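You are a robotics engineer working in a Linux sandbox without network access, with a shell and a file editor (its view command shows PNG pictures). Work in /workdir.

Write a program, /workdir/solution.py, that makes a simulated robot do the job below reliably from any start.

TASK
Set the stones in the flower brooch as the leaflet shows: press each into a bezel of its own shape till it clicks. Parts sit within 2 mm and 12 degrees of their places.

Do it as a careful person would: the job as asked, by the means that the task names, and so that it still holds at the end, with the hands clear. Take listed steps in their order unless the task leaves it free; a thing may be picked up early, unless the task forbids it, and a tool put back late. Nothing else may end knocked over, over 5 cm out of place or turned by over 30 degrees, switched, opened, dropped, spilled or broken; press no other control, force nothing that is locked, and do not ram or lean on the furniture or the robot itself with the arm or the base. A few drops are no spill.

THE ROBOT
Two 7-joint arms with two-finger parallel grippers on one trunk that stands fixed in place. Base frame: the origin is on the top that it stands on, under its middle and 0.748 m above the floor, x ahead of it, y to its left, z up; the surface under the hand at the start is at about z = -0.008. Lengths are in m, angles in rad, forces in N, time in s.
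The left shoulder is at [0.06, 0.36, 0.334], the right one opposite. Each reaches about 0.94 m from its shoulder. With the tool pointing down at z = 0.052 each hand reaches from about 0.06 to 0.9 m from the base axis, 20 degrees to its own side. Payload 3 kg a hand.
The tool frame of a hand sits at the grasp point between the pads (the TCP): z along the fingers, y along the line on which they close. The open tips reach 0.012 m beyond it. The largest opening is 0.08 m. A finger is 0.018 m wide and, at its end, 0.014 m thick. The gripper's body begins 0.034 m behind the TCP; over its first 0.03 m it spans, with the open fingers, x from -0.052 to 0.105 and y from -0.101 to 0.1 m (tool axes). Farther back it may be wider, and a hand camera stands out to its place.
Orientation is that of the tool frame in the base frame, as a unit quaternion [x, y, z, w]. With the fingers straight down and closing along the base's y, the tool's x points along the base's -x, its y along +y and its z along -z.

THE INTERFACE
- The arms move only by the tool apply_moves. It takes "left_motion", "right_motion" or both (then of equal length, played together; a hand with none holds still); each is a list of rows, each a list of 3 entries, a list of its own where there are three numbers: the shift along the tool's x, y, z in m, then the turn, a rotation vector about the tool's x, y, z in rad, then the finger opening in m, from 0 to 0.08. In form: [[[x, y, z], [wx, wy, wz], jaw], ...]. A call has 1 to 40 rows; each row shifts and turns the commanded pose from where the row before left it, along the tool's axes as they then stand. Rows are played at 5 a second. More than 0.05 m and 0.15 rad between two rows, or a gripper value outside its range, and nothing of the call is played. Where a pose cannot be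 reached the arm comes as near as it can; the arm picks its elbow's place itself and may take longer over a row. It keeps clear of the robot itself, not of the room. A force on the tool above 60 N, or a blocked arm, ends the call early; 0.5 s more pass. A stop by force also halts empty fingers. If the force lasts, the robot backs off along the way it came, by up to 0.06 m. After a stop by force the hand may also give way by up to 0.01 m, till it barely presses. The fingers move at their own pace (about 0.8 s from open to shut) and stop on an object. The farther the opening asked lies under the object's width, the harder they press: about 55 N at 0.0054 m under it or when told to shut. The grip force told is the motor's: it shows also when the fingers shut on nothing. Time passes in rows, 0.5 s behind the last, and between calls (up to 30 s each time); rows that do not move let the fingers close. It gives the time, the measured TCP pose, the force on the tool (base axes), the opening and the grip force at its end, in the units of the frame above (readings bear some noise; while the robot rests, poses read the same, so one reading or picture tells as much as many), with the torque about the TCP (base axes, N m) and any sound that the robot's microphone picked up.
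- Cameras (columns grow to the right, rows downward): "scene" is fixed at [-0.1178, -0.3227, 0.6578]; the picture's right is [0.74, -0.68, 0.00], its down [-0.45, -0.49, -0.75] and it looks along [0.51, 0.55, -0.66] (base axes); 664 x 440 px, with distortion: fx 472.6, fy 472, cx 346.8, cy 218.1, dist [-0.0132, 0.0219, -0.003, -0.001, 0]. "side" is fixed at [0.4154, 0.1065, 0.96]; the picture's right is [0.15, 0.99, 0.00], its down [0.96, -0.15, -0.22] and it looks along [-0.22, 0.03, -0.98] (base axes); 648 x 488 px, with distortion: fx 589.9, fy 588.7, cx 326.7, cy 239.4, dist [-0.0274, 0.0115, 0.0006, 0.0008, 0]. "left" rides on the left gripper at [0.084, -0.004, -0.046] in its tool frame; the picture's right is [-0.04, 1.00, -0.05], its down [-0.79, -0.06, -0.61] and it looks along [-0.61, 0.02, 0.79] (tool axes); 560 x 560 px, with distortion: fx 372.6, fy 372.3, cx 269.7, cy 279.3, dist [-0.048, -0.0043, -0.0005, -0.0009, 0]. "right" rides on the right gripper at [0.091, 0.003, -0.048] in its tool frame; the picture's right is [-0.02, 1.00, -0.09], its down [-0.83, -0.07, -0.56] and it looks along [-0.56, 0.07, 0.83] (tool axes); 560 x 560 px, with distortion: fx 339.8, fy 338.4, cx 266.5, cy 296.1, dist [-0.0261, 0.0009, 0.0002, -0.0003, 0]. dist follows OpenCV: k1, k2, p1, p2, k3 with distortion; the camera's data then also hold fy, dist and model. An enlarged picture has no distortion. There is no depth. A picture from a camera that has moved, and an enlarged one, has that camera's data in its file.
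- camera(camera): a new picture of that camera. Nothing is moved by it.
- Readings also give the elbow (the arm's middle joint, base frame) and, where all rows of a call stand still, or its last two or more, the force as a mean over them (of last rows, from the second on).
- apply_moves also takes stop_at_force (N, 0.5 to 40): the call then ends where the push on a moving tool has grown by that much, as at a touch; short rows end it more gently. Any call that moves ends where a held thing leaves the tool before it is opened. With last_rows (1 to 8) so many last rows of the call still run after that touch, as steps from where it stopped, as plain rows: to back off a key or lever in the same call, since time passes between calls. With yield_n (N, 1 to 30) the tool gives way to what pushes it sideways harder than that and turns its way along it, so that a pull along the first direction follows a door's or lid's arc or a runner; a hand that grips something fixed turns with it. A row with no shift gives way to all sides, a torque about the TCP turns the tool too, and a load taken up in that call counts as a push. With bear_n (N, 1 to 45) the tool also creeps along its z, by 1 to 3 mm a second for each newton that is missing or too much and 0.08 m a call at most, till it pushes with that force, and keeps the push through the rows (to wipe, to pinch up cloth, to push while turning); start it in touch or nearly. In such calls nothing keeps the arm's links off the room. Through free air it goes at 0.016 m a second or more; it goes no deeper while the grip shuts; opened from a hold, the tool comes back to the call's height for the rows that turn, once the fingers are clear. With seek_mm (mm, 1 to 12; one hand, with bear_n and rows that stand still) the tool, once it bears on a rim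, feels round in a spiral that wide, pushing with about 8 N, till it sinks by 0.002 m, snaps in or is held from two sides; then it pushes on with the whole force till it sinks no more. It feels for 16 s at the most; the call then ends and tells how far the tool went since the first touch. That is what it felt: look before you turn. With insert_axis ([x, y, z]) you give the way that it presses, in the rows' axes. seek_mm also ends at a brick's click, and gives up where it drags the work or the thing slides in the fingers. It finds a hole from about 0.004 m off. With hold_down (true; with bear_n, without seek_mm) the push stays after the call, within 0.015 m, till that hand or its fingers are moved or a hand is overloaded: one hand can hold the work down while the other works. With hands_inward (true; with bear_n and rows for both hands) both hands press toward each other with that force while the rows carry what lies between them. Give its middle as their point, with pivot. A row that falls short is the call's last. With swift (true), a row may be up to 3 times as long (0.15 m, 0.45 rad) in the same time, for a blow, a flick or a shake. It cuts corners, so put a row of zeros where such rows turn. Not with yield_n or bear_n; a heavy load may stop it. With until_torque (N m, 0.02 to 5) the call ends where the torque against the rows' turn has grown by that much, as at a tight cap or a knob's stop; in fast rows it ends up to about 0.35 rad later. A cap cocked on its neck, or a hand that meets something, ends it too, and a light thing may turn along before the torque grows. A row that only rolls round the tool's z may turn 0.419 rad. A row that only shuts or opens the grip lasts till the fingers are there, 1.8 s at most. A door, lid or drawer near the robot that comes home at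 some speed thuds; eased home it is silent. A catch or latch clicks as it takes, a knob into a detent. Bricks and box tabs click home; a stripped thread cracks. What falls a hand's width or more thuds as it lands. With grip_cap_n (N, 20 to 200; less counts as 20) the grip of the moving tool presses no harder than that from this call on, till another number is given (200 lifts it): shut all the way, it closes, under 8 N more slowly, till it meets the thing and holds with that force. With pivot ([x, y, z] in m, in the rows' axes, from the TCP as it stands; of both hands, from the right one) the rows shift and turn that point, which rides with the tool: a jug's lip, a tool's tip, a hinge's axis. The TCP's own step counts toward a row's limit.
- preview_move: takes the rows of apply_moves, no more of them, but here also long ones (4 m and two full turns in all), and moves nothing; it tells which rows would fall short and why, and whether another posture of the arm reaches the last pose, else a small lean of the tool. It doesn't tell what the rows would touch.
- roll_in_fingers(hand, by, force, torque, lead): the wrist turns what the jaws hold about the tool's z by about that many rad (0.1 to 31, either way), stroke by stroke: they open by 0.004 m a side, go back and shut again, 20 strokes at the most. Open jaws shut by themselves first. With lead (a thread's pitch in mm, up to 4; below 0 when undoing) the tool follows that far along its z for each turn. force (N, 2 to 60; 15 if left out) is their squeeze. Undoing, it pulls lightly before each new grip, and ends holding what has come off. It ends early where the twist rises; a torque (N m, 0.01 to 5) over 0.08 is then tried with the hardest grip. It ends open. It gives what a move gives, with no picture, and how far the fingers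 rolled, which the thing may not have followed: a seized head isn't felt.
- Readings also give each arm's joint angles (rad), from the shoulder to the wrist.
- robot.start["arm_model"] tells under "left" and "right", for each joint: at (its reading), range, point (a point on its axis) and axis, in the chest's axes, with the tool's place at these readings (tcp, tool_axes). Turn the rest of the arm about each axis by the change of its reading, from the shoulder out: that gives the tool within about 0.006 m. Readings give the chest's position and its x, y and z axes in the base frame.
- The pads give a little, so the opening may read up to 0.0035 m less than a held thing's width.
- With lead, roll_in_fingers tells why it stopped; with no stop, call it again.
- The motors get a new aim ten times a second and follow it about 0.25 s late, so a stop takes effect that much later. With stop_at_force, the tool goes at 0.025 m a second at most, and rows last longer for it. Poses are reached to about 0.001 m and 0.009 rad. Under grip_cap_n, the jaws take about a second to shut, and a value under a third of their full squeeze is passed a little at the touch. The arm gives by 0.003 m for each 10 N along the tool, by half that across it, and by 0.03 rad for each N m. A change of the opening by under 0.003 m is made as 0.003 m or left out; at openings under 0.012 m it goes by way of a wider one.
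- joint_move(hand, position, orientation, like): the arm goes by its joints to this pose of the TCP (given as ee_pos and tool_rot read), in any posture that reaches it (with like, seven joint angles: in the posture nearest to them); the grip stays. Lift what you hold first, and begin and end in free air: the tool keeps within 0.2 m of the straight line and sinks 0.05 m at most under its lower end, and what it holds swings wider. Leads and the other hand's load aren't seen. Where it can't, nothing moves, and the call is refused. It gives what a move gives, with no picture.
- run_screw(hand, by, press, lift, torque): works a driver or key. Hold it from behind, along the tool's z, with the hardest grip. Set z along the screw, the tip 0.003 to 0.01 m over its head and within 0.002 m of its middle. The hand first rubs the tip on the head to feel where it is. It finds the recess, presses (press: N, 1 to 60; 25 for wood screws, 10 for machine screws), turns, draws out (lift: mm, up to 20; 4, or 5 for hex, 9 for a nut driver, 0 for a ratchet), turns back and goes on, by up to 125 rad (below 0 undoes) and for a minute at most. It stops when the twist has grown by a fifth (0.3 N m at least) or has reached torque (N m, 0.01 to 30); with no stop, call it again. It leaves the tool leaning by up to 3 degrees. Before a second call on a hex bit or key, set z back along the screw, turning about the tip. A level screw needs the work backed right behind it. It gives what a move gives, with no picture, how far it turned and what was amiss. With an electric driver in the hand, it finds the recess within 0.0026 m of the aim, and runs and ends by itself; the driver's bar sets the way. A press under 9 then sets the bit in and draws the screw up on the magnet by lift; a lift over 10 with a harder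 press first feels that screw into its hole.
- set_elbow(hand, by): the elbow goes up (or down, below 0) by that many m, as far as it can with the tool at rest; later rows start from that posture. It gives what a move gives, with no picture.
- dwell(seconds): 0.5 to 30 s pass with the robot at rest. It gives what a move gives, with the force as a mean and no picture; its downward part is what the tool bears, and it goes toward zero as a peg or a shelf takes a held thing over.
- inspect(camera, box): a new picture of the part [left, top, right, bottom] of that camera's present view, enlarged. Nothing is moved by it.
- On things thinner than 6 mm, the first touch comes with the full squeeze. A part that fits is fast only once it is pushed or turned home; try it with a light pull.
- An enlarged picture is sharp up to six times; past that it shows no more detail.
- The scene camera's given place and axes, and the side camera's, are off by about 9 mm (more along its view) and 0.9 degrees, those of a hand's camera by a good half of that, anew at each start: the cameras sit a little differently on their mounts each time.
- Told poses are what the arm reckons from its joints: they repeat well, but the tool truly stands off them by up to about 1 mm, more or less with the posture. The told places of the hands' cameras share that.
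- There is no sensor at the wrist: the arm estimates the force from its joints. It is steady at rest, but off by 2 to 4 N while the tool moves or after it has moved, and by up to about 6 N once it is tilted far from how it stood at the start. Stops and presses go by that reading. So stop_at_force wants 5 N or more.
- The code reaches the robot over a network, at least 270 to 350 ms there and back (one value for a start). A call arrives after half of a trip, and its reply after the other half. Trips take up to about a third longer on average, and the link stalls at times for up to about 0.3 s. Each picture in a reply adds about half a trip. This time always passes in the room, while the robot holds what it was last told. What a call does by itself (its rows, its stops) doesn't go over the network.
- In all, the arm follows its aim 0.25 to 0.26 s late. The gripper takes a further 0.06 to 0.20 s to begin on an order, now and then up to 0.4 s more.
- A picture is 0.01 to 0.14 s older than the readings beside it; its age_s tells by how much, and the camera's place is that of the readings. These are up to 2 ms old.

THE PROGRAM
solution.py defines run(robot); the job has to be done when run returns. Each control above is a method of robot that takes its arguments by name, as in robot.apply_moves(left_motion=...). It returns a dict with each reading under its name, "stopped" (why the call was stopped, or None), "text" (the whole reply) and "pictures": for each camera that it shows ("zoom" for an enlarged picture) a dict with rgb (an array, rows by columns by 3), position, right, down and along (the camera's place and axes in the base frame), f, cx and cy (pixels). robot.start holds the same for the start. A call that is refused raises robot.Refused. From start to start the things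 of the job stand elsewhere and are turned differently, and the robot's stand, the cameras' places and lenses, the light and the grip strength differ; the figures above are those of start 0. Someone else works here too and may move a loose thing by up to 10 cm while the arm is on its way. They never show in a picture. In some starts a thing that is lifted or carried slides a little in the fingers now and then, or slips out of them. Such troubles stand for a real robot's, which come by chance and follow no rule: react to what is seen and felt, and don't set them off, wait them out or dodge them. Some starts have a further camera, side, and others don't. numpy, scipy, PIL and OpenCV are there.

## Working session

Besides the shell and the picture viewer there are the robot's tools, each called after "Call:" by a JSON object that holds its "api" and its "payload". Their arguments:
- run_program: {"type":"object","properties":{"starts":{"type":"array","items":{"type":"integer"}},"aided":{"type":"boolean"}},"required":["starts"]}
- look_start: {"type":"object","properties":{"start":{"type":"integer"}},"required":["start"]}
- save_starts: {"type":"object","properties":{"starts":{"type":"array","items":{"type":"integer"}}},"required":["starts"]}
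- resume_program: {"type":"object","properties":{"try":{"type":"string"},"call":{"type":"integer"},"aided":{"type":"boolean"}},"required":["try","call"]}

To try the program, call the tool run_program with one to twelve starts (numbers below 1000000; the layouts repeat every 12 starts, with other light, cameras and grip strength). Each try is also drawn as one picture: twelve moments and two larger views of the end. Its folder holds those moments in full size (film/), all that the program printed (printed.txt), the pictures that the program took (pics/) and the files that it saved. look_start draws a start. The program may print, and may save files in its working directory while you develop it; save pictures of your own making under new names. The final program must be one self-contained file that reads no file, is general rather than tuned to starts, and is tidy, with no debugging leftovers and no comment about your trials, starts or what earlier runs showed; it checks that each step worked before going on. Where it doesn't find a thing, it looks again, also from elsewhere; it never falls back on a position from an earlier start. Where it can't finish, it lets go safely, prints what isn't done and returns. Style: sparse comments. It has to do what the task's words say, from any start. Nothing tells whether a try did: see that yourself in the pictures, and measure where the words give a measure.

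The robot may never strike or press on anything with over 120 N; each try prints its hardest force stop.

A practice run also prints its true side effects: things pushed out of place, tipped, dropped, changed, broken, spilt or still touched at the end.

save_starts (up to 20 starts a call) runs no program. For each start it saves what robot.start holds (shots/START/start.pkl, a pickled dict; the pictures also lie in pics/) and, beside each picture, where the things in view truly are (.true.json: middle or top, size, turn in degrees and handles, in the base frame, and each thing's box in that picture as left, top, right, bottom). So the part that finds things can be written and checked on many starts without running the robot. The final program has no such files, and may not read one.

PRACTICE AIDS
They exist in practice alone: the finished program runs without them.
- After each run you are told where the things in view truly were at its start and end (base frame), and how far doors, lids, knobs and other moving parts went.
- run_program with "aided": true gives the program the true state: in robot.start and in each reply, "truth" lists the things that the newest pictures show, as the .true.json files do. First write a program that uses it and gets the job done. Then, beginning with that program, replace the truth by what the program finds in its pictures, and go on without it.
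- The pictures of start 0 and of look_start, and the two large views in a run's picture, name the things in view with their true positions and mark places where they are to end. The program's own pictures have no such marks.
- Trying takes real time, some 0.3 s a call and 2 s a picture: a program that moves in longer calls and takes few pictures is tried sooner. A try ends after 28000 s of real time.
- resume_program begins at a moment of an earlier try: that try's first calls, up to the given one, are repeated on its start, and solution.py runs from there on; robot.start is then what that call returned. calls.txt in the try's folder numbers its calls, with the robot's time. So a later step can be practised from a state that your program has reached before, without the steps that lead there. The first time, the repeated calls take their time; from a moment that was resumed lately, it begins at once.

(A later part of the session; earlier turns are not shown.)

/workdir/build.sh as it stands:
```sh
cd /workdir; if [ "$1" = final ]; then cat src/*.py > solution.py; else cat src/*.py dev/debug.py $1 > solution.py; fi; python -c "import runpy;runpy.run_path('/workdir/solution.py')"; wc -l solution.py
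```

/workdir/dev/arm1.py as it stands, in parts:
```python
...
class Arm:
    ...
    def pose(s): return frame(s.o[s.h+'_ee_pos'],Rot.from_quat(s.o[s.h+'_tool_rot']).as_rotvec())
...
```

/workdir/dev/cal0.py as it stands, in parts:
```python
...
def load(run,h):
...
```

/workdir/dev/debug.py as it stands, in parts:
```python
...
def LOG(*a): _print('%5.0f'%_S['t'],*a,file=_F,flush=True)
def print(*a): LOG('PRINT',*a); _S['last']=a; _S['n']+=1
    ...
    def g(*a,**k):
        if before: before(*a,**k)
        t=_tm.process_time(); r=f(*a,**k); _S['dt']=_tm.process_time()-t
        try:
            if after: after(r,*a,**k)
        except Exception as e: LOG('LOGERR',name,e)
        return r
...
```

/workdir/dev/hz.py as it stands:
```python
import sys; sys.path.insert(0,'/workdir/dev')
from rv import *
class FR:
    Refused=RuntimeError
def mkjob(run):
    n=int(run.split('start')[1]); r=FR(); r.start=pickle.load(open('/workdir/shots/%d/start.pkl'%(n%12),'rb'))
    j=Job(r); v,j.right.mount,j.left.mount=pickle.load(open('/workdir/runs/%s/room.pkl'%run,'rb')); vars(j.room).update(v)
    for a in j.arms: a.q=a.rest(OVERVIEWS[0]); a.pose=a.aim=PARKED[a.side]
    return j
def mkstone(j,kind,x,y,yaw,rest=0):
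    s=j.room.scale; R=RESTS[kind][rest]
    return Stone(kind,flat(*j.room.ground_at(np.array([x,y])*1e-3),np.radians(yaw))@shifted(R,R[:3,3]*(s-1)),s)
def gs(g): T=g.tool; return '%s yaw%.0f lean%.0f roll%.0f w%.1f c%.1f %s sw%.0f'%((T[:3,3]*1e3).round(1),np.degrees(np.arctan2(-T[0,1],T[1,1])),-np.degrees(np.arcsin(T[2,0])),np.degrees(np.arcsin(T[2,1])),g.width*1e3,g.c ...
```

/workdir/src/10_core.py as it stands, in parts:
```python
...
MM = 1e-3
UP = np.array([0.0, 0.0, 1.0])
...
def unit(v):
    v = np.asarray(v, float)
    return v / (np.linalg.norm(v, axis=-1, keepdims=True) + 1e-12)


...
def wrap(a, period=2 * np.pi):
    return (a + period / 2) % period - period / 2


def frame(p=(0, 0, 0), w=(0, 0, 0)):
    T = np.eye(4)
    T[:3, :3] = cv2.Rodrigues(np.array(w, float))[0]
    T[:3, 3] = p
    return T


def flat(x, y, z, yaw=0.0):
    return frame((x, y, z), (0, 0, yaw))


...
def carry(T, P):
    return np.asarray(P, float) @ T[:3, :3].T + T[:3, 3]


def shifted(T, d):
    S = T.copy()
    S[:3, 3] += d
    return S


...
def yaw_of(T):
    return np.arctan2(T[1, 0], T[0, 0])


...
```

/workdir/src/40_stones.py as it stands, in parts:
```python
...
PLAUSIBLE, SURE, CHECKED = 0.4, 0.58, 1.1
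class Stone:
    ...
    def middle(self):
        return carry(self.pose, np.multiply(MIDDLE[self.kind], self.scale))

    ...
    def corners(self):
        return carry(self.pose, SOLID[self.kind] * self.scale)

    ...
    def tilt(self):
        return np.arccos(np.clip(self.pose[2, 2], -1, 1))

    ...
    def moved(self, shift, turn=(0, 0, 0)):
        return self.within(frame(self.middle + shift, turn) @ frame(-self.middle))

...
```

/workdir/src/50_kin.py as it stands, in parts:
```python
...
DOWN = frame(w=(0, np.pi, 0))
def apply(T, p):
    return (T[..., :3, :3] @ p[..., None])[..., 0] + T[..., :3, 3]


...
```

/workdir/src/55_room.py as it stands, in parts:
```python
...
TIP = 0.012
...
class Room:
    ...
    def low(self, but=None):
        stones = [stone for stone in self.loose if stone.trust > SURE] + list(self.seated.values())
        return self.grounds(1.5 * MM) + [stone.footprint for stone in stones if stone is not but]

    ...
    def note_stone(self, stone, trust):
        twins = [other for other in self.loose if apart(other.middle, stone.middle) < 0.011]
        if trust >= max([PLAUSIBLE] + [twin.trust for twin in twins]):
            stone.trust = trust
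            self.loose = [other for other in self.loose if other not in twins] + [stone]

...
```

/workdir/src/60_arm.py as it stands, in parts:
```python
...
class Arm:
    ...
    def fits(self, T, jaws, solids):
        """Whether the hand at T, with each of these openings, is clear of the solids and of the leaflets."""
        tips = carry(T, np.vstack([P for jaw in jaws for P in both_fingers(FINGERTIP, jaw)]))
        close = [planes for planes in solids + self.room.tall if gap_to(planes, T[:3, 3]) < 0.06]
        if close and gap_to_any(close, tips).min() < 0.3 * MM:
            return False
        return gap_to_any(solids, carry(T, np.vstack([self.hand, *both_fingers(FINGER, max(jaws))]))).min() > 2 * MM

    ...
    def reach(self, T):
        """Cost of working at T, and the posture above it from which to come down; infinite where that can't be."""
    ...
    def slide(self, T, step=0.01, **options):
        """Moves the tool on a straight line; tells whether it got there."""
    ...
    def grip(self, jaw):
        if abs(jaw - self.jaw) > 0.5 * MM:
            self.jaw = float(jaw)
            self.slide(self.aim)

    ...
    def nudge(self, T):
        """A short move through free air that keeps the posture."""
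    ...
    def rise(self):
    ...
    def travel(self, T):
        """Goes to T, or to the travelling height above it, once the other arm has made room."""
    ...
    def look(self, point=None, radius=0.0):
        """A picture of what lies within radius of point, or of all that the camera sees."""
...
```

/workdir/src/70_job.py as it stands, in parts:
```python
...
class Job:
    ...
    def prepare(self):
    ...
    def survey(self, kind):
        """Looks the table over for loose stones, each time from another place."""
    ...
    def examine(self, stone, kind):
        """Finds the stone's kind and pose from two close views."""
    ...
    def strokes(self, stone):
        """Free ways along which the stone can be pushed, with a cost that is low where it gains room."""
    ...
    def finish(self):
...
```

```bash
cd /workdir && cat > tmp/t6.py <<'EOF'
import glob,re
from collections import Counter,defaultdict
C=defaultdict(Counter)
for f in sorted(glob.glob('/workdir/runs/0[23]*/log.txt')):
    run=f.split('/')[-2]
    if run[:3] in('033','034','035','039'): continue
    L=open(f).read().split('\n')
    for i,l in enumerate(L):
        m=re.search(r"GRASP \('(\w+)', '(.*) yaw(\S+) lean(\S+) roll(\S+)', 'w([\d.]+)', (\w+), '(.*)'\)",l)
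        if not m: continue
        ex=[x for x in L[:i] if 'EXAMINED' in x][-1]; kind=ex.split()[2]; tilt=int(re.search(r'tilt(\d+)',ex)[1])
        out='ok'
        for x in L[i+1:]:
            if 'INJECT' in x: out='inj'; break
            if 'GRASP' in x or 'SURVEY' in x or 'ident' in x: break
            if 'PRINT' in x and 'all stones' not in x: out=x.split(': ')[-1][:40]; break
        key=(kind,'long' if float(m[6])>19 else 'short','up' if tilt<10 else 'side' if tilt<165 else 'flip',m[7])
        C[key][out]+=1
        if out not in('ok','inj') and 'no longer' not in out: print(run,ex[:70],l[12:110],out)
for k in sorted(C): print(k,dict(C[k]))
EOF
python tmp/t6.py | cut -c1-260
```

```text
020_start11   475 EXAMINED petal [366.9 -62.   15.2] yaw85 tilt0 q0.98 ('right', '[366.6 -65.7  26. ] yaw85 lean-0 roll-0', 'w15.4', True, 'c0.0 sw0') cpu0.5 the stone did not click into its bezel
020_start11   582 EXAMINED petal [318.5 -48.7  15. ] yaw120 tilt0 q0.99 ('right', '[320.4 -51.9  25.9] yaw120 lean-0 roll0', 'w15.4', True, 'c0.0 sw0') cpu0.5 the stone did not click into its bezel
020_start11   795 EXAMINED petal [317.9 -48.5  15.1] yaw120 tilt0 q0.98 ('right', '[319.8 -51.7  25.9] yaw120 lean-0 roll0', 'w15.4', True, 'c0.0 sw0') cpu0.6 the stone did not click into its bezel
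020_start11   973 EXAMINED petal [262.1 120.1  33.7] yaw116 tilt12 q0.66 ('right', '[266.3 122.9  47.6] yaw-133 lean29 roll-11', 'w23.1', False, 'c2.3 sw0') cpu1.1 the fingers did not close on the stone
020_start3   151 EXAMINED pearl [331.1 212.8  15.4] yaw2 tilt0 q0.95 ('right', '[331.1 212.8  25.4] yaw-118 lean-0 roll0', 'w15.6', True, 'c0.0 sw0') cpu0.6 no bezel is in reach
020_start3   345 EXAMINED petal [421.4 212.1  14.8] yaw-19 tilt0 q0.94 ('right', '[418.1 213.3  25.9] yaw-19 lean-0 roll-0', 'w14.7', True, 'c0.0 sw0') cpu0.4 the stone has shifted in the fingers
020_start4   344 EXAMINED petal [281.7 121.9  24.3] yaw113 tilt1 q0.89 ('right', '[279.2 124.1  39. ] yaw-157 lean-20 roll10', 'w23.3', False, 'c2.7 sw0') cpu1.6 the fingers did not close on the stone
020_start4   372 EXAMINED petal [282.4 123.3  24.4] yaw99 tilt0 q0.96 ('right', '[281.4 126.   39.1] yaw-156 lean-20 roll10', 'w22.5', False, 'c3.6 sw0') cpu1.6 the fingers did not close on the stone
020_start4   478 EXAMINED petal [280.7 124.6  24.3] yaw93 tilt0 q0.95 ('right', '[280.1 127.4  38.8] yaw18 lean20 roll-9', 'w22.5', False, 'c3.5 sw0') cpu1.7 the fingers did not close on the stone
020_start4  1532 EXAMINED petal [302.6 194.8  25.6] yaw-139 tilt90 q0.72 ('right', '[301.4 195.8  36.1] yaw112 lean-30 roll0', 'w23.4', False, 'c3.4 sw0') cpu0.7 no stone lies where one was expected
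020_start9   508 EXAMINED petal [282.6 -44.8  14. ] yaw35 tilt0 q0.99 ('right', '[279.7 -46.9  25. ] yaw-145 lean-0 roll-0', 'w15.0', True, 'c0.0 sw0') cpu0.6 the stone did not click into its bezel
020_start9   617 EXAMINED petal [284.8 -27.4  14.1] yaw40 tilt0 q0.96 ('right', '[282.  -29.7  25.1] yaw40 lean-0 roll-0', 'w15.0', True, 'c0.0 sw0') cpu0.6 no stone lies where one was expected
020_start9   816 EXAMINED petal [281.9 -44.8  14.2] yaw90 tilt0 q0.98 ('right', '[281.8 -48.4  25.2] yaw90 lean-0 roll-0', 'w15.0', False, 'c0.0 sw0') cpu1.2 no stone lies where one was expected
020_start9   875 EXAMINED petal [282.1 -42.4  14. ] yaw81 tilt0 q0.92 ('right', '[281.4 -46.   25. ] yaw81 lean-0 roll-0', 'w15.0', True, 'c0.0 sw0') cpu0.5 the stone did not click into its bezel
020_start9   986 EXAMINED petal [280.3 -42.6  14. ] yaw180 tilt0 q0.99 ('right', '[283.9 -42.5  25. ] yaw-0 lean-0 roll-0', 'w15.0', True, 'c0.0 sw0') cpu0.5 the stone did not click into its bezel
020_start9  1095 EXAMINED petal [279.  -42.9  14.1] yaw-180 tilt0 q0.98 ('right', '[282.6 -42.9  25.1] yaw-180 lean-0 roll0', 'w15.0', True, 'c0.0 sw0') cpu0.5 the stone did not click into its bezel
020_start9  1202 EXAMINED petal [280.9 -26.3  14.2] yaw-180 tilt0 q0.95 ('right', '[284.5 -26.2  25.2] yaw-180 lean-0 roll0', 'w15.0', True, 'c0.0 sw0') cpu0.5 the stone did not click into its bezel
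020_start9  1309 EXAMINED petal [283.2 -26.1  13.7] yaw-180 tilt0 q0.87 ('right', '[286.8 -26.1  24.7] yaw-180 lean-0 roll-0', 'w15.0', True, 'c0.0 sw0') cpu0.5 the stone did not click into its bezel
020_start9  1418 EXAMINED petal [279.9 -41.   14.2] yaw-179 tilt0 q0.93 ('right', '[283.5 -40.9  25.2] yaw1 lean-0 roll-0', 'w15.0', True, 'c0.0 sw0') cpu0.4 the stone did not click into its bezel
020_start9  1524 EXAMINED petal [282.6 -42.   14.1] yaw-180 tilt0 q0.96 ('right', '[286.1 -42.   25.1] yaw-180 lean-0 roll-0', 'w15.0', True, 'c0.0 sw0') cpu0.4 the stone did not click into its bezel
020_start9  1637 EXAMINED petal [281.2 -39.8  14.1] yaw-180 tilt0 q1.00 ('right', '[284.8 -39.8  25.1] yaw-180 lean-0 roll-0', 'w15.0', True, 'c0.0 sw0') cpu0.4 the stone did not click into its bezel
020_start9  1743 EXAMINED petal [282.8 -39.7  14.2] yaw180 tilt0 q0.98 ('right', '[286.4 -39.7  25.2] yaw180 lean-0 roll-0', 'w15.0', True, 'c0.0 sw0') cpu0.4 the stone did not click into its bezel
020_start9  1850 EXAMINED petal [282.5 -39.3  14. ] yaw-180 tilt0 q0.96 ('right', '[286.1 -39.3  24.9] yaw-180 lean-0 roll-0', 'w15.0', True, 'c0.0 sw0') cpu0.4 the stone did not click into its bezel
021_start36   636 EXAMINED bud [217.7  44.6   9.7] yaw26 tilt0 q1.00 ('right', '[217.7  44.6  20.8] yaw11 lean-0 roll-0', 'w13.0', True, 'c0.0 sw0') cpu0.5 no bezel is in reach
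021_start37   189 EXAMINED petal [350.3 158.4  15. ] yaw-39 tilt0 q0.99 ('right', '[347.8 160.5  26.5] yaw141 lean-0 roll0', 'w13.3', True, 'c0.0 sw0') cpu0.4 no stone shows where one was expected
021_start38   353 EXAMINED petal [403.5 239.   12.1] yaw158 tilt0 q0.89 ('right', '[406.7 237.7  23.4] yaw158 lean-0 roll-0', 'w14.0', True, 'c0.0 sw0') cpu0.4 no bezel is in reach
021_start40   387 EXAMINED petal [369.2 -21.6   9.8] yaw-94 tilt0 q0.93 ('right', '[369.5 -18.   20.8] yaw86 lean-0 roll0', 'w14.9', True, 'c0.0 sw0') cpu0.4 the brooch is not where it was
024_start1   603 EXAMINED petal [224.2 -39.9  16.9] yaw29 tilt90 q0.78 ('right', '[228.  -44.9  23.7] yaw119 lean-0 roll0', 'w20.1', False, 'c2.5 sw0') cpu0.2 pearl, petal, petal, petal, petal, petal
025_start11   624 EXAMINED petal [304.8 -53.6  15. ] yaw-94 tilt0 q0.95 ('right', '[308.1 -56.   25.6] yaw161 lean33 roll0', 'w23.3', False, 'c1.4 sw0') cpu0.3 pearl, petal, petal, petal, petal, petal
026_start48   201 EXAMINED petal [420.   73.   -3.5] yaw-164 tilt0 q0.78 ('right', '[423.4  74.    7.6] yaw16 lean-0 roll-0', 'w14.7', True, 'c0.0 sw0') cpu0.1 the stone has shifted in the fingers
026_start48   394 EXAMINED petal [103.9 241.   -3.6] yaw-159 tilt0 q0.86 ('left', '[104.6 235.8   9.5] yaw-69 lean-53 roll-0', 'w23.1', False, 'c0.9 sw0') cpu2.2 a move was cut short
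026_start48   774 EXAMINED bud [217.6  44.9   9.3] yaw24 tilt0 q0.98 ('right', '[217.6  44.9  20.4] yaw9 lean-0 roll-0', 'w13.0', True, 'c0.0 sw0') cpu0.2 a pose is out of reach
026_start53   532 EXAMINED petal [382.  140.1  17.1] yaw-90 tilt0 q0.97 ('right', '[381.9 143.4  28.5] yaw-90 lean-0 roll0', 'w13.7', True, 'c0.0 sw0') cpu0.2 the stone has shifted in the fingers
026_start53   759 EXAMINED leaf [110.6 245.7   5.5] yaw43 tilt0 q0.93 ('right', '[113.9 242.1  16.7] yaw133 lean30 roll-0', 'w24.2', False, 'c1.3 sw0') cpu0.5 a pose is out of reach
026_start53   777 EXAMINED leaf [110.6 245.8   5.4] yaw43 tilt0 q0.93 ('right', '[114.1 242.   16.8] yaw-47 lean-53 roll0', 'w24.2', False, 'c0.9 sw0') cpu0.7 a move was cut short
026_start54   412 EXAMINED petal [297.  121.6   9.1] yaw-146 tilt0 q0.98 ('right', '[299.8 123.5  20.4] yaw-146 lean-0 roll0', 'w14.0', True, 'c0.0 sw0') cpu0.1 the stone has shifted in the fingers
026_start55   198 EXAMINED petal [318.6 208.1  13.3] yaw-89 tilt0 q0.98 ('right', '[318.6 211.3  24.8] yaw91 lean-0 roll-0', 'w13.5', True, 'c0.0 sw0') cpu0.2 a pose is out of reach
026_start55   343 EXAMINED petal [ 17.  146.9   2. ] yaw80 tilt1 q0.90 ('right', '[ 16.4 144.5  13.5] yaw80 lean-10 roll-1', 'w13.5', False, 'c0.2 sw0') cpu3.1 a pose is out of reach
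026_start55   372 EXAMINED petal [ 17.1 146.9   1.8] yaw80 tilt1 q0.86 ('right', '[ 16.5 144.4  13.3] yaw65 lean-10 roll-1', 'w13.9', False, 'c0.7 sw0') cpu3.5 a pose is out of reach
026_start55   406 EXAMINED petal [ 17.  146.9   1.8] yaw80 tilt1 q0.81 ('right', '[ 16.1 147.3  12.8] yaw95 lean-10 roll-1', 'w13.9', False, 'c1.3 sw0') cpu3.7 a pose is out of reach
026_start55   440 EXAMINED petal [ 17.1 146.8   2.3] yaw80 tilt1 q0.81 ('left', '[ 15.8 140.7  13.7] yaw-100 lean-0 roll1', 'w13.5', True, 'c0.7 sw0') cpu0.2 a pose is out of reach
026_start58   346 EXAMINED petal [369.3 154.9  10.6] yaw121 tilt0 q0.97 ('right', '[371.  152.1  22. ] yaw121 lean-0 roll0', 'w13.8', True, 'c0.0 sw0') cpu0.1 the stone has shifted in the fingers
026_start59   132 EXAMINED petal [282.4 239.9  15. ] yaw29 tilt0 q0.97 ('right', '[279.2 238.1  25.8] yaw29 lean-0 roll0', 'w15.4', True, 'c0.0 sw0') cpu0.2 the stone has shifted in the fingers
026_start59   478 EXAMINED petal [271.5 -62.8  16.4] yaw-142 tilt91 q0.73 ('right', '[269.6 -61.9  22.2] yaw-52 lean-0 roll-0', 'w23.1', False, 'c1.7 sw0') cpu0.2 the fingers did not get round the stone
028_start71   942 EXAMINED bud [218.4 222.5  14.8] yaw15 tilt0 q1.00 ('right', '[218.4 222.5  25.7] yaw90 lean-0 roll0', 'w13.6', True, 'c0.0 sw0') cpu0.6 no bezel is in reach
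029_start119   429 EXAMINED petal [261.1 -63.8  17.3] yaw-54 tilt0 q0.89 ('right', '[258.9 -60.8  28.2] yaw126 lean-0 roll-0', 'w15.4', True, 'c0.0 sw0') cpu0.1 the stone did not click into its bezel
030_start107   489 EXAMINED leaf [336.9 108.7  14.6] yaw50 tilt0 q1.00 ('right', '[338.8 111.   25.5] yaw50 lean-0 roll0', 'w13.3', True, 'c0.6 sw0') cpu0.1 no bezel is in reach
030_start143   341 EXAMINED petal [302.3 -54.7  14.5] yaw-35 tilt0 q0.94 ('right', '[299.3 -52.6  25.3] yaw145 lean-0 roll0', 'w15.4', True, 'c0.0 sw0') cpu0.1 no bezel is in reach
038_start50004   373 EXAMINED petal [104.4 241.7  -2.3] yaw-159 tilt0 q0.94 ('right', '[106.2 234.    8.3] yaw111 lean26 roll0', 'w23.1', False, 'c2.1 sw0') cpu0.7 the fingers did not close on the stone
038_start61013   422 EXAMINED petal [446.1  58.1   4.8] yaw-116 tilt0 q0.91 ('right', '[447.6  61.   16.2] yaw64 lean-0 roll0', 'w13.7', True, 'c0.0 sw0') cpu0.2 the stone has shifted in the fingers
('bud', 'short', 'side', 'False') {'ok': 5}
('bud', 'short', 'up', 'False') {'ok': 15, 'the stone is no longer under the hand': 1}
('bud', 'short', 'up', 'True') {'ok': 87, 'no bezel is in reach': 2, 'inj': 5, 'a pose is out of reach': 1}
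('leaf', 'long', 'side', 'False') {'ok': 1}
('leaf', 'long', 'up', 'False') {'ok': 13, 'the stone is no longer under the hand': 1, 'a pose is out of reach': 1, 'a move was cut short': 1}
('leaf', 'short', 'flip', 'False') {'ok': 1}
('leaf', 'short', 'up', 'False') {'ok': 16}
('leaf', 'short', 'up', 'True') {'ok': 90, 'inj': 3, 'the stone is no longer under the hand': 1, 'no bezel is in reach': 1}
('pearl', 'short', 'flip', 'False') {'ok': 2}
('pearl', 'short', 'side', 'False') {'ok': 18, 'the stone is no longer under the hand': 1}
('pearl', 'short', 'up', 'False') {'ok': 9}
('pearl', 'short', 'up', 'True') {'inj': 8, 'ok': 54, 'no bezel is in reach': 1}
('petal', 'long', 'flip', 'False') {'ok': 14}
('petal', 'long', 'side', 'False') {'the fingers did not close on the stone': 1, 'ok': 44, 'no stone lies where one was expected': 1, 'pearl, petal, petal, petal, petal, petal': 1, 'the fingers did not get round the stone': 1}
('petal', 'long', 'up', 'False') {'the stone is no longer under the hand': 2, 'ok': 73, 'the fingers did not close on the stone': 4, 'pearl, petal, petal, petal, petal, petal': 1, 'a move was cut short': 1}
('petal', 'short', 'flip', 'False') {'ok': 8}
('petal', 'short', 'side', 'False') {'ok': 4}
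('petal', 'short', 'up', 'False') {'ok': 54, 'no stone lies where one was expected': 1, 'a pose is out of reach': 3}
('petal', 'short', 'up', 'True') {'inj': 27, 'the stone did not click into its bezel': 15, 'ok': 257, 'the stone has shifted in the fingers': 7, 'no stone lies where one was expected': 1, 'no stone shows where one was expected': 1, 'no bezel is in reach': 2, '
```

```bash
cd /workdir && cat > dev/drag1.py <<'EOF'

def _run(robot):
    job=Job(robot); job.prepare(); job.survey('pearl'); room=job.room; rng=np.random.default_rng(3); arm=job.right; n=0
    for st in sorted([s for s in room.loose if s.trust>SURE],key=lambda s:s.kind):
      for rep in range(2):
        try:
            st=job.examine(st,st.kind); n+=1
            opts=[]
            ways=sorted(job.strokes(st),key=lambda w:w[0]+rng.uniform(0,6))
            for _,stroke in ways[:8]:
                for lean in np.radians([30,-50] if n%2 else [-50,30]):
                    jaw=.04; yaw=np.arctan2(stroke[1],stroke[0])+np.pi*(lean>0)+.5
                    T=flat(0,0,0,yaw)@DOWN@frame(w=(0,-lean,0)); top=np.append(st.middle[:2],st.corners[:,2].max())
                    T=shifted(T,top-carry(T,(.0088*np.sign(lean),jaw/2+.006,TIP))-MM*unit(stroke))
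                    if not opts and all(arm.fits(shifted(T,k*stroke),[jaw],room.low(but=st)) and arm.reach(shifted(T,k*stroke))[0]<9 for k in(0,1)): opts.append((T,stroke,lean))
            if not opts: LOG('no drag'); continue
            T,stroke,lean=opts[0]
            arm.grip(jaw); arm.travel(T); arm.nudge(shifted(T,6*MM*UP)); f0=arm.force
            arm.slide(shifted(arm.aim,-9*MM*UP),.8*MM,stop_at_force=5); z=(arm.pose[2,3]-T[2,3])*1e3; f1=arm.force-f0
            arm.look(st.middle,.03)
            arm.slide(shifted(arm.aim,stroke-1.0*MM*UP*0),2*MM,bear_n=3) if n%4<2 else (arm.slide(shifted(arm.aim,-1.2*MM*UP),MM),arm.slide(shifted(arm.aim,stroke),2*MM,stop_at_force=12))
            f2=arm.force-f0; z2=(arm.pose[2,3]-T[2,3])*1e3
            arm.rise(); arm.look(st.middle+stroke/2,.05)
            c=[t for t in _S['truth'] if st.kind in t['name'] and 'tiara' not in t['name']]; c.sort(key=lambda t:np.linalg.norm(t['centre']-st.middle-stroke/2))
            d=(c[0]['centre']-st.middle)*1e3 if c else np.zeros(3)
            LOG('DRAG',st.kind,'bear' if n%4<2 else 'fixed','lean%.0f'%np.degrees(lean),'dir%.0f'%np.degrees(wrap(np.arctan2(stroke[1],stroke[0])-yaw_of(st.pose))),'ground%.0f'%(st.bottom*1e3),'z%.1f %.1f'%(z,z2),f1,f2,'along %.1f across %.1f'%(d@unit(stroke),d@np.cross(UP,unit(stroke))),'tilt',c and c[0]['tilt'])
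            room.loose.remove(st); st=st.moved(d*1e-3*(1,1,0)); room.note_stone(st,CHECKED)
        except Setback as e: LOG('SB',e); break
    job.finish()
EOF
sh build.sh dev/drag1.py
```

```text
1858 solution.py
```

Call:
{"api": "run_program", "payload": {"starts": [8,16,55], "aided": true}}

```text
start 8: the program ran to its end; ended at 585 s after 325 calls; force stops 0; side effects: none; picture: runs/040_start8/film.png
truly, at the start (base frame, m): blue petal stone middle [0.354, 0.114, 0.017], turned -46.0 degrees; blue petal stone middle [0.293, 0.285, 0.017], turned -175.0 degrees; blue petal stone middle [0.32, 0.214, 0.017], turned 53.0 degrees; blue petal stone middle [0.187, -0.059, 0.017], turned 148.0 degrees; blue petal stone middle [0.087, 0.197, 0.005], turned 107.0 degrees; green leaf stone middle [0.168, 0.124, 0.017], turned -42.0 degrees; green leaf stone middle [0.225, -0.037, 0.017], turned 110.0 degrees; pink bud stone middle [0.098, 0.063, 0.005], turned -43.0 degrees; pink bud stone middle [0.265, -0.089, 0.005], turned 166.0 degrees; brooch pearl middle [0.305, 0.04, 0.018], turned -55.0 degrees; leaflet middle [0.55, 0.17, 0.128], turned -88.0 degrees; purple cloth middle [0.462, 0.72, 0.023], its own corners [[0.453, 0.731, 0.0], [0.419, 0.627, 0.012], [0.418, 0.679, 0.056], [0.541, 0.83, 0.0]], 26% lying open; pink tiara crystal middle [0.309, -0.143, 0.016], turned -53.0 degrees; black project board middle [0.259, 0.12, 0.013], turned -93.0 degrees; brooch frame middle [0.24, 0.119, 0.025], turned -93.0 degrees; green tiara crystal middle [0.307, -0.191, 0.016], turned -73.0 degrees
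truly, at the end (base frame, m): blue petal stone middle [0.409, 0.116, 0.006], turned -101.0 degrees; blue petal stone middle [0.327, 0.233, 0.017], turned -176.0 degrees; blue petal stone middle [0.319, 0.149, 0.017], turned 51.0 degrees; blue petal stone middle [0.209, -0.028, 0.017], turned 147.0 degrees; blue petal stone middle [0.115, 0.162, 0.005], turned 107.0 degrees; green leaf stone middle [0.174, 0.122, 0.017], turned -44.0 degrees; green leaf stone middle [0.236, -0.04, 0.018], turned 95.0 degrees; pink bud stone middle [0.119, 0.041, 0.005], turned -43.0 degrees; pink bud stone middle [0.265, -0.089, 0.005], turned 166.0 degrees; brooch pearl middle [0.334, 0.046, 0.018], turned -66.0 degrees; leaflet middle [0.565, -0.355, 0.128], turned -94.0 degrees; purple cloth middle [0.462, 0.72, 0.023], its own corners [[0.453, 0.731, 0.0], [0.419, 0.627, 0.012], [0.418, 0.679, 0.056], [0.541, 0.83, 0.0]], 26% lying open
('not set: pearl, petal, petal, petal, petal, petal, leaf, leaf, bud, bud',) prints 1 views 106 cpu 99

start 16: the program ran to its end; ended at 546 s after 292 calls; force stops 0; side effects: none; picture: runs/040_start16/film.png
truly, at the start (base frame, m): blue petal stone middle [0.186, 0.172, -0.003], turned -63.0 degrees; blue petal stone middle [0.431, 0.159, 0.01], turned 98.0 degrees; blue petal stone middle [0.491, -0.101, -0.003], turned -33.0 degrees; blue petal stone middle [0.164, 0.009, -0.003], turned 55.0 degrees; blue petal stone middle [0.411, -0.039, 0.01], turned 114.0 degrees; green leaf stone middle [0.475, 0.161, -0.003], turned -113.0 degrees; green leaf stone middle [0.189, 0.093, -0.003], turned -68.0 degrees; pink bud stone middle [0.452, 0.023, -0.003], turned -115.0 degrees; pink bud stone middle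 [0.425, 0.117, 0.01], turned 26.0 degrees; brooch pearl middle [0.421, 0.248, 0.011], turned -137.0 degrees; leaflet middle [0.599, -0.361, 0.121], turned -95.0 degrees; leaflet middle [0.606, 0.185, 0.121], turned -96.0 degrees; pink tiara crystal middle [0.369, -0.158, 0.008], turned -62.0 degrees; green tiara crystal middle [0.359, -0.207, 0.008], turned -82.0 degrees; round tiara pearl middle [0.314, -0.198, 0.01], turned -102.0 degrees; purple cloth middle [0.585, 0.71, 0.015], its own corners [[0.577, 0.723, -0.008], [0.534, 0.621, 0.004], [0.538, 0.673, 0.048], [0.672, 0.813, -0.008]], 26% lying open
truly, at the end (base frame, m): blue petal stone middle [0.186, 0.172, -0.003], turned -63.0 degrees; blue petal stone middle [0.418, 0.211, 0.01], turned 98.0 degrees; blue petal stone middle [0.491, -0.101, -0.003], turned -33.0 degrees; blue petal stone middle [0.187, -0.009, -0.003], turned 55.0 degrees; blue petal stone middle [0.352, -0.007, 0.01], turned 114.0 degrees; green leaf stone middle [0.475, 0.161, -0.003], turned -113.0 degrees; green leaf stone middle [0.187, 0.148, -0.003], turned -68.0 degrees; pink bud stone middle [0.452, 0.023, -0.003], turned -115.0 degrees; pink bud stone middle [0.391, 0.071, 0.01], turned 25.0 degrees; brooch pearl middle [0.373, 0.231, 0.011], turned -137.0 degrees; leaflet middle [0.599, -0.361, 0.121], turned -95.0 degrees; green tiara crystal middle [0.359, -0.207, 0.008], turned -82.0 degrees; pink tiara crystal middle [0.369, -0.158, 0.008], turned -62.0 degrees
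('not set: pearl, petal, petal, petal, petal, petal, leaf, leaf, bud, bud',) prints 1 views 103 cpu 84

start 55: the program ran to its end; ended at 548 s after 311 calls; force stops 0; side effects: none; picture: runs/040_start55/film.png
truly, at the start (base frame, m): blue petal stone middle [0.096, 0.111, 0.002], turned -175.0 degrees; blue petal stone middle [0.017, 0.148, 0.002], turned 80.0 degrees; blue petal stone middle [0.354, 0.056, 0.014], turned -157.0 degrees; blue petal stone middle [0.291, 0.275, 0.002], turned -6.0 degrees; blue petal stone middle [0.11, 0.157, 0.002], turned -89.0 degrees; green leaf stone middle [0.387, 0.016, 0.014], turned 9.0 degrees; green leaf stone middle [0.368, 0.14, 0.014], turned 85.0 degrees; pink bud stone middle [0.462, 0.231, 0.002], turned -4.0 degrees; pink bud stone middle [0.357, -0.068, 0.014], turned -82.0 degrees; brooch pearl middle [0.151, 0.125, 0.003], turned 140.0 degrees; leaflet middle [0.611, 0.101, 0.129], turned -86.0 degrees; leaflet middle [0.631, -0.336, 0.129], turned -89.0 degrees; pink tiara crystal middle [0.446, -0.233, 0.014], turned -70.0 degrees; purple cloth middle [0.453, 0.703, 0.02], its own corners [[0.444, 0.714, -0.002], [0.417, 0.608, 0.009], [0.413, 0.66, 0.053], [0.525, 0.818, -0.002]], 26% lying open; green tiara crystal middle [0.429, -0.28, 0.014], turned -90.0 degrees; round tiara pearl middle [0.36, -0.206, 0.015], turned -110.0 degrees
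truly, at the end (base frame, m): blue petal stone middle [0.096, 0.111, 0.002], turned -175.0 degrees; blue petal stone middle [0.071, 0.141, 0.002], turned 80.0 degrees; blue petal stone middle [0.361, 0.048, 0.014], turned -157.0 degrees; blue petal stone middle [0.327, 0.275, 0.002], turned -7.0 degrees; blue petal stone middle [0.139, 0.148, 0.002], turned -89.0 degrees; green leaf stone middle [0.372, 0.021, 0.014], turned 8.0 degrees; green leaf stone middle [0.362, 0.137, 0.014], turned 85.0 degrees; pink bud stone middle [0.415, 0.276, 0.002], turned -4.0 degrees; pink bud stone middle [0.265, -0.094, 0.014], turned -80.0 degrees; brooch pearl middle [0.184, 0.125, 0.003], turned 139.0 degrees; leaflet middle [0.631, -0.336, 0.129], turned -89.0 degrees; pink tiara crystal middle [0.446, -0.233, 0.014], turned -70.0 degrees; purple cloth middle [0.453, 0.703, 0.02], its own corners [[0.444, 0.714, -0.002], [0.417, 0.608, 0.009], [0.413, 0.66, 0.053], [0.525, 0.818, -0.002]], 26% lying open; green tiara crystal middle [0.429, -0.28, 0.014], turned -90.0 degrees; round tiara pearl middle [0.386, -0.264, 0.015], turned -110.0 degrees; round tiara pearl middle [0.36, -0.206, 0.015], turned -110.0 degrees
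('not set: pearl, petal, petal, petal, petal, petal, leaf, leaf, bud, bud',) prints 1 views 108 cpu 74
```

```bash
cd /workdir && grep -h -E "DRAG|SB|no drag|thud" runs/040_*/log.txt | cut -c1-200
```

```text
  112 DRAG bud bear lean30 dir177 ground5 z-0.3 -0.6 [-1.5  1.7  0.5] [3.8 1.8 8.4] along 29.9 across -2.0 tilt 0
  143 DRAG bud fixed lean30 dir-123 ground4 z0.2 -0.1 [ 0.3 -0.5  2.9] [-0.4  1.6  2. ] along 35.3 across 0.7 tilt 0
  156 no drag
  170 no drag
  204 DRAG leaf bear lean30 dir-60 ground-8 z-0.0 -0.1 [0.2 1.3 0.9] [-1.6  0.4  4.4] along 33.7 across 0.7 tilt 0
  241 DRAG leaf fixed lean30 dir15 ground-8 z0.4 0.1 [0.2 0.  1.4] [-0.1 -0.8  3.9] along 36.7 across -0.2 tilt 0
  257 no drag
  272 no drag
  304 DRAG pearl bear lean-50 dir-113 ground4 z-0.1 -0.9 [-0.6 -3.  -0.4] [ 1.8  5.9 18.1] along 23.1 across -5.6 tilt 0
  337 DRAG pearl fixed lean-50 dir173 ground4 z-0.3 -0.7 [0.3 0.6 0.3] [1.6 0.  2.2] along 34.3 across 0.8 tilt 0
  368 DRAG petal fixed lean-50 dir-92 ground-8 z0.2 -0.1 [-0.7  0.6  1.8] [0.5 1.1 5.1] along 29.6 across 1.3 tilt 0
  379 no drag
  409 DRAG petal bear lean30 dir28 ground5 z-0.4 -0.7 [ 0.8  2.5 -1.4] [ 3.1 -0.1  5.5] along 33.7 across -1.7 tilt 0
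  440 DRAG petal fixed lean30 dir43 ground5 z-0.5 -0.5 [0.1 1.2 2.1] [-0.4  1.2  3.2] along 35.4 across -0.1 tilt 0
  449 no drag
  458 no drag
  490 DRAG petal bear lean-50 dir-1 ground5 z-0.4 -0.8 [-0.4  1.4  0.5] [ 1.  -2.8  6.8] along 28.4 across -1.4 tilt 0
  522 DRAG petal fixed lean-50 dir14 ground5 z-0.5 -0.9 [-0.6 -3.   0.5] [ 0.  -2.8  3.9] along 29.8 across -0.5 tilt 0
  532 no drag
  540 no drag
   86 SB no stone shows where one was expected
  122 DRAG bud bear lean30 dir139 ground-3 z-0.2 -0.5 [0.2 0.6 1.8] [ 2.2 -2.3  5.9] along 33.2 across -0.1 tilt 0
  153 DRAG bud fixed lean-50 dir139 ground-3 z0.0 -0.4 [0.9 0.9 0.8] [ 1.6 -1.6  2.8] along 32.7 across 1.4 tilt 0
  183 DRAG leaf fixed lean30 dir171 ground9 z-0.1 -0.3 [0.8 1.4 0.5] [ 3.7 -0.7  3.2] along 36.0 across 1.2 tilt 0
  212 DRAG leaf bear lean-50 dir22 ground9 z-0.5 -1.3 [ 0.6 -1.1  2.1] [-4.3 -3.  17.9] along 20.7 across -0.6 tilt 0
  242 DRAG leaf bear lean30 dir170 ground9 z-0.4 -0.3 [0.4 0.9 1.1] [-1.   1.8  4.7] along 31.6 across 0.1 tilt 0
  272 DRAG leaf fixed lean-50 dir5 ground9 z-0.7 -0.7 [1.  0.6 1.1] [ 1.  -3.3  1.9] along 29.4 across 0.7 tilt 0
  283 no drag
  311 DRAG pearl bear lean30 dir2 ground-3 z-0.1 -0.5 [-0.1  0.6  0.5] [-2.5  0.4  5.8] along 32.9 across 1.1 tilt 0
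  322 no drag
  350 DRAG petal fixed lean-50 dir74 ground-3 z-0.5 -0.7 [-0.4 -0.1  0.1] [-6.2  1.2  2.2] along 30.6 across -1.3 tilt 0
  362 no drag
  369 no drag
  399 DRAG petal bear lean30 dir37 ground9 z-0.3 -0.7 [0.4 0.4 0.4] [1.1 3.8 6.5] along 32.9 across -1.7 tilt 0
  430 DRAG petal fixed lean-50 dir-158 ground9 z-0.7 -1.0 [-0.6  0.4  0.8] [-0.9 -1.9  3. ] along 29.0 across 1.5 tilt 0
  468 DRAG petal fixed lean-50 dir-80 ground-3 z-0.0 -0.3 [-0.1  0.7  1.9] [-2.1 -1.1  5.1] along 31.0 across 1.2 tilt 0
  501 DRAG petal bear lean-50 dir-95 ground-3 z-0.1 -1.2 [ 0.5  0.8 -0.6] [-3.1  1.4 14.5] along 24.2 across 0.5 tilt 0
  511 no drag
  543 DRAG petal fixed lean30 dir6 ground-3 z-0.5 -0.9 [-0.4  1.1  5.3] [-1.3  1.1  4.7] along 36.6 across 0.8 tilt 0
   80 no drag
  118 DRAG bud fixed lean-50 dir-64 ground0 z0.2 -0.1 [-0.8  0.2  1.1] [-1.4  0.8  3.9] along 30.9 across 1.1 tilt 0
  132 no drag
  140 no drag
  168 DRAG leaf bear lean-50 dir-113 ground12 z-0.3 -10.6 [-0.3 -0.3  1.2] [0.8 1.  0.5] along -0.7 across -1.4 tilt 0
  198 DRAG leaf fixed lean-50 dir-93 ground12 z-0.4 -1.7 [1.  0.8 0. ] [-0.2  0.1 -0.4] along 10.5 across -0.2 tilt 90
  207 no drag
  214 no drag
  242 DRAG pearl bear lean-50 dir58 ground12 z-0.5 -3.3 [-0.6 -0.4  0.4] [0.4 1.9 1.2] along 23.5 across -17.4 tilt 95
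  271 DRAG pearl fixed lean-50 dir-147 ground12 z-0.6 -2.3 [0.7 1.8 1.6] [-0.4  0.5 -2. ] along 8.7 across 0.3 tilt 138
  305 DRAG petal fixed lean-50 dir-139 ground1 z-0.5 -1.1 [ 0.2 -1.1  1.3] [-0.3  1.6  1.6] along 21.4 across -0.3 tilt 0
  337 DRAG petal bear lean-50 dir-170 ground1 z-0.6 -1.9 [ 0.5 -0.2  0.1] [-2.5  2.8 17.9] along 22.8 across -0.5 tilt 0
  366 DRAG petal bear lean30 dir-174 ground12 z-0.6 -0.8 [ 0.6 -0.7  0.4] [2.1 3.5 8.5] along 29.2 across 0.9 tilt 0
  394 DRAG petal fixed lean30 dir-129 ground13 z-0.5 -0.6 [ 0.6 -0.3 -0.8] [ 0.  -0.7  2. ] along 34.1 across 2.6 tilt 0
  426 DRAG petal fixed lean-50 dir-30 ground12 z-0.6 0.8 [-0.4 -0.4  0.7] [-0.6 -0.5  2.4] along 4.9 across 51.6 tilt 90
  439 SB no stone shows where one was expected
  483 DRAG petal bear lean30 dir83 ground13 z-0.7 -0.8 [-0.9  0.   1.7] [-1.9  3.6  9.5] along 30.6 across -2.1 tilt 0
  514 DRAG petal bear lean30 dir144 ground12 z-0.5 -0.7 [-0.2 -0.3  0.8] [-3.   2.5  9.1] along 31.3 across -0.4 tilt 0
  544 DRAG petal fixed lean-50 dir-150 ground13 z-0.6 -0.9 [0.1 0.1 1. ] [-3.   1.9  2. ] along 28.9 across 0.1 tilt 0
  578 DRAG petal fixed lean30 dir-44 ground12 z-0.2 -0.4 [-1.  -1.2  0.2] [-1.8 -1.8  4.4] along 35.2 across 1.6 tilt 0
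```

```bash
cd /workdir && cp -r src tmp/src_v2 && cat > tmp/t5.py <<'EOF'
exec(open('/workdir/dev/hz.py').read())
from scipy.optimize import least_squares
Ts,J=pickle.load(open('/workdir/tmp/lim.pkl','rb'))
m=(Ts[:,2,3]<.1); Ts,J=Ts[m],J[m]
names='z0 z1 py pz pr mx mz mr cx cz cr ty tz tr wz wr'.split()
x0=np.array([55,130,82,-54,128,0,-70,160,98,-70,119,7,3,117,-156,158.])
def gaps(x):
    z0,z1,py,pz,pr,mx,mz,mr,cx,cz,cr,ty,tz,tr,wz,wr=x
    n=len(J); P=np.zeros((n,7,3))
    P[:,0]=(0,py,pz);P[:,1]=(0,-py,pz);P[:,2]=(mx,0,mz);P[:,3]=(cx,0,cz);P[:,4]=(0,0,tz);P[:,5]=(0,0,tz);P[:,4,1]=J*500+ty;P[:,5,1]=-J*500-ty;P[:,6]=(0,0,wz)
    W=apply(Ts[:,None],P*1e-3)*1e3
    return np.sqrt((W[...,0]-60)**2+(W[...,1]-360)**2+(W[...,2]-np.clip(W[...,2],z0,z1))**2)-np.array([pr,pr,mr,cr,tr,tr,wr])
r=least_squares(lambda x:np.r_[gaps(x).min(1),(x-x0)*.05],x0,loss='soft_l1')
for x in (r.x,np.array([55,999,82,-54,130,0,-70,162,98,-70,122,8,3,118,-156,158.])):
    print(*['%s=%.1f'%a for a in zip(names,x)]); g=gaps(x); print(np.percentile(g.min(1),[0,1,5,25,50,75,95,99,100]))
    for k in range(7):
        m=g.argmin(1)==k; print(k,m.sum(),np.percentile(g.min(1)[m],[0,10,50,90,100]) if m.any() else '')
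EOF
python tmp/t5.py
```

```text
z0=58.9 z1=111.3 py=83.3 pz=-51.6 pr=126.7 mx=-9.7 mz=-65.3 mr=152.5 cx=85.8 cz=-68.2 cr=127.3 ty=8.9 tz=4.3 tr=116.9 wz=-168.3 wr=156.7
[-12.11  -8.37  -3.4   -1.15   0.03   1.17   3.56   6.48  69.65]
0 75 [-4.42 -2.26 -0.03  2.75  4.69]
1 73 [-5.5  -2.45  0.09  2.51 69.65]
2 162 [-3.36 -1.85  0.03  1.95  4.81]
3 115 [-12.11  -3.52  -0.08   2.88   6.51]
4 37 [-8.38 -2.05  0.05  1.8   4.07]
5 36 [-6.49 -2.76  0.24  2.03  3.73]
6 5 [-2.03 -1.5  -0.6   8.41  9.67]
z0=55.0 z1=999.0 py=82.0 pz=-54.0 pr=130.0 mx=0.0 mz=-70.0 mr=162.0 cx=98.0 cz=-70.0 cr=122.0 ty=8.0 tz=3.0 tr=118.0 wz=-156.0 wr=158.0
[-32.03 -26.29  -7.2   -2.83  -0.99   0.78   2.36   3.84  68.61]
0 77 [-6.48 -4.17 -2.06  0.54  2.43]
1 74 [-7.61 -4.65 -1.54  0.92 68.61]
2 161 [-3.94 -1.44  0.78  2.36  4.16]
3 126 [-32.03 -16.05  -2.79   0.5    2.73]
4 31 [-9.82 -2.94 -0.36  1.75  3.84]
5 29 [-8.3  -4.68 -0.05  1.59  2.27]
6 5 [-9.18 -8.47 -3.95  5.24  6.63]
```

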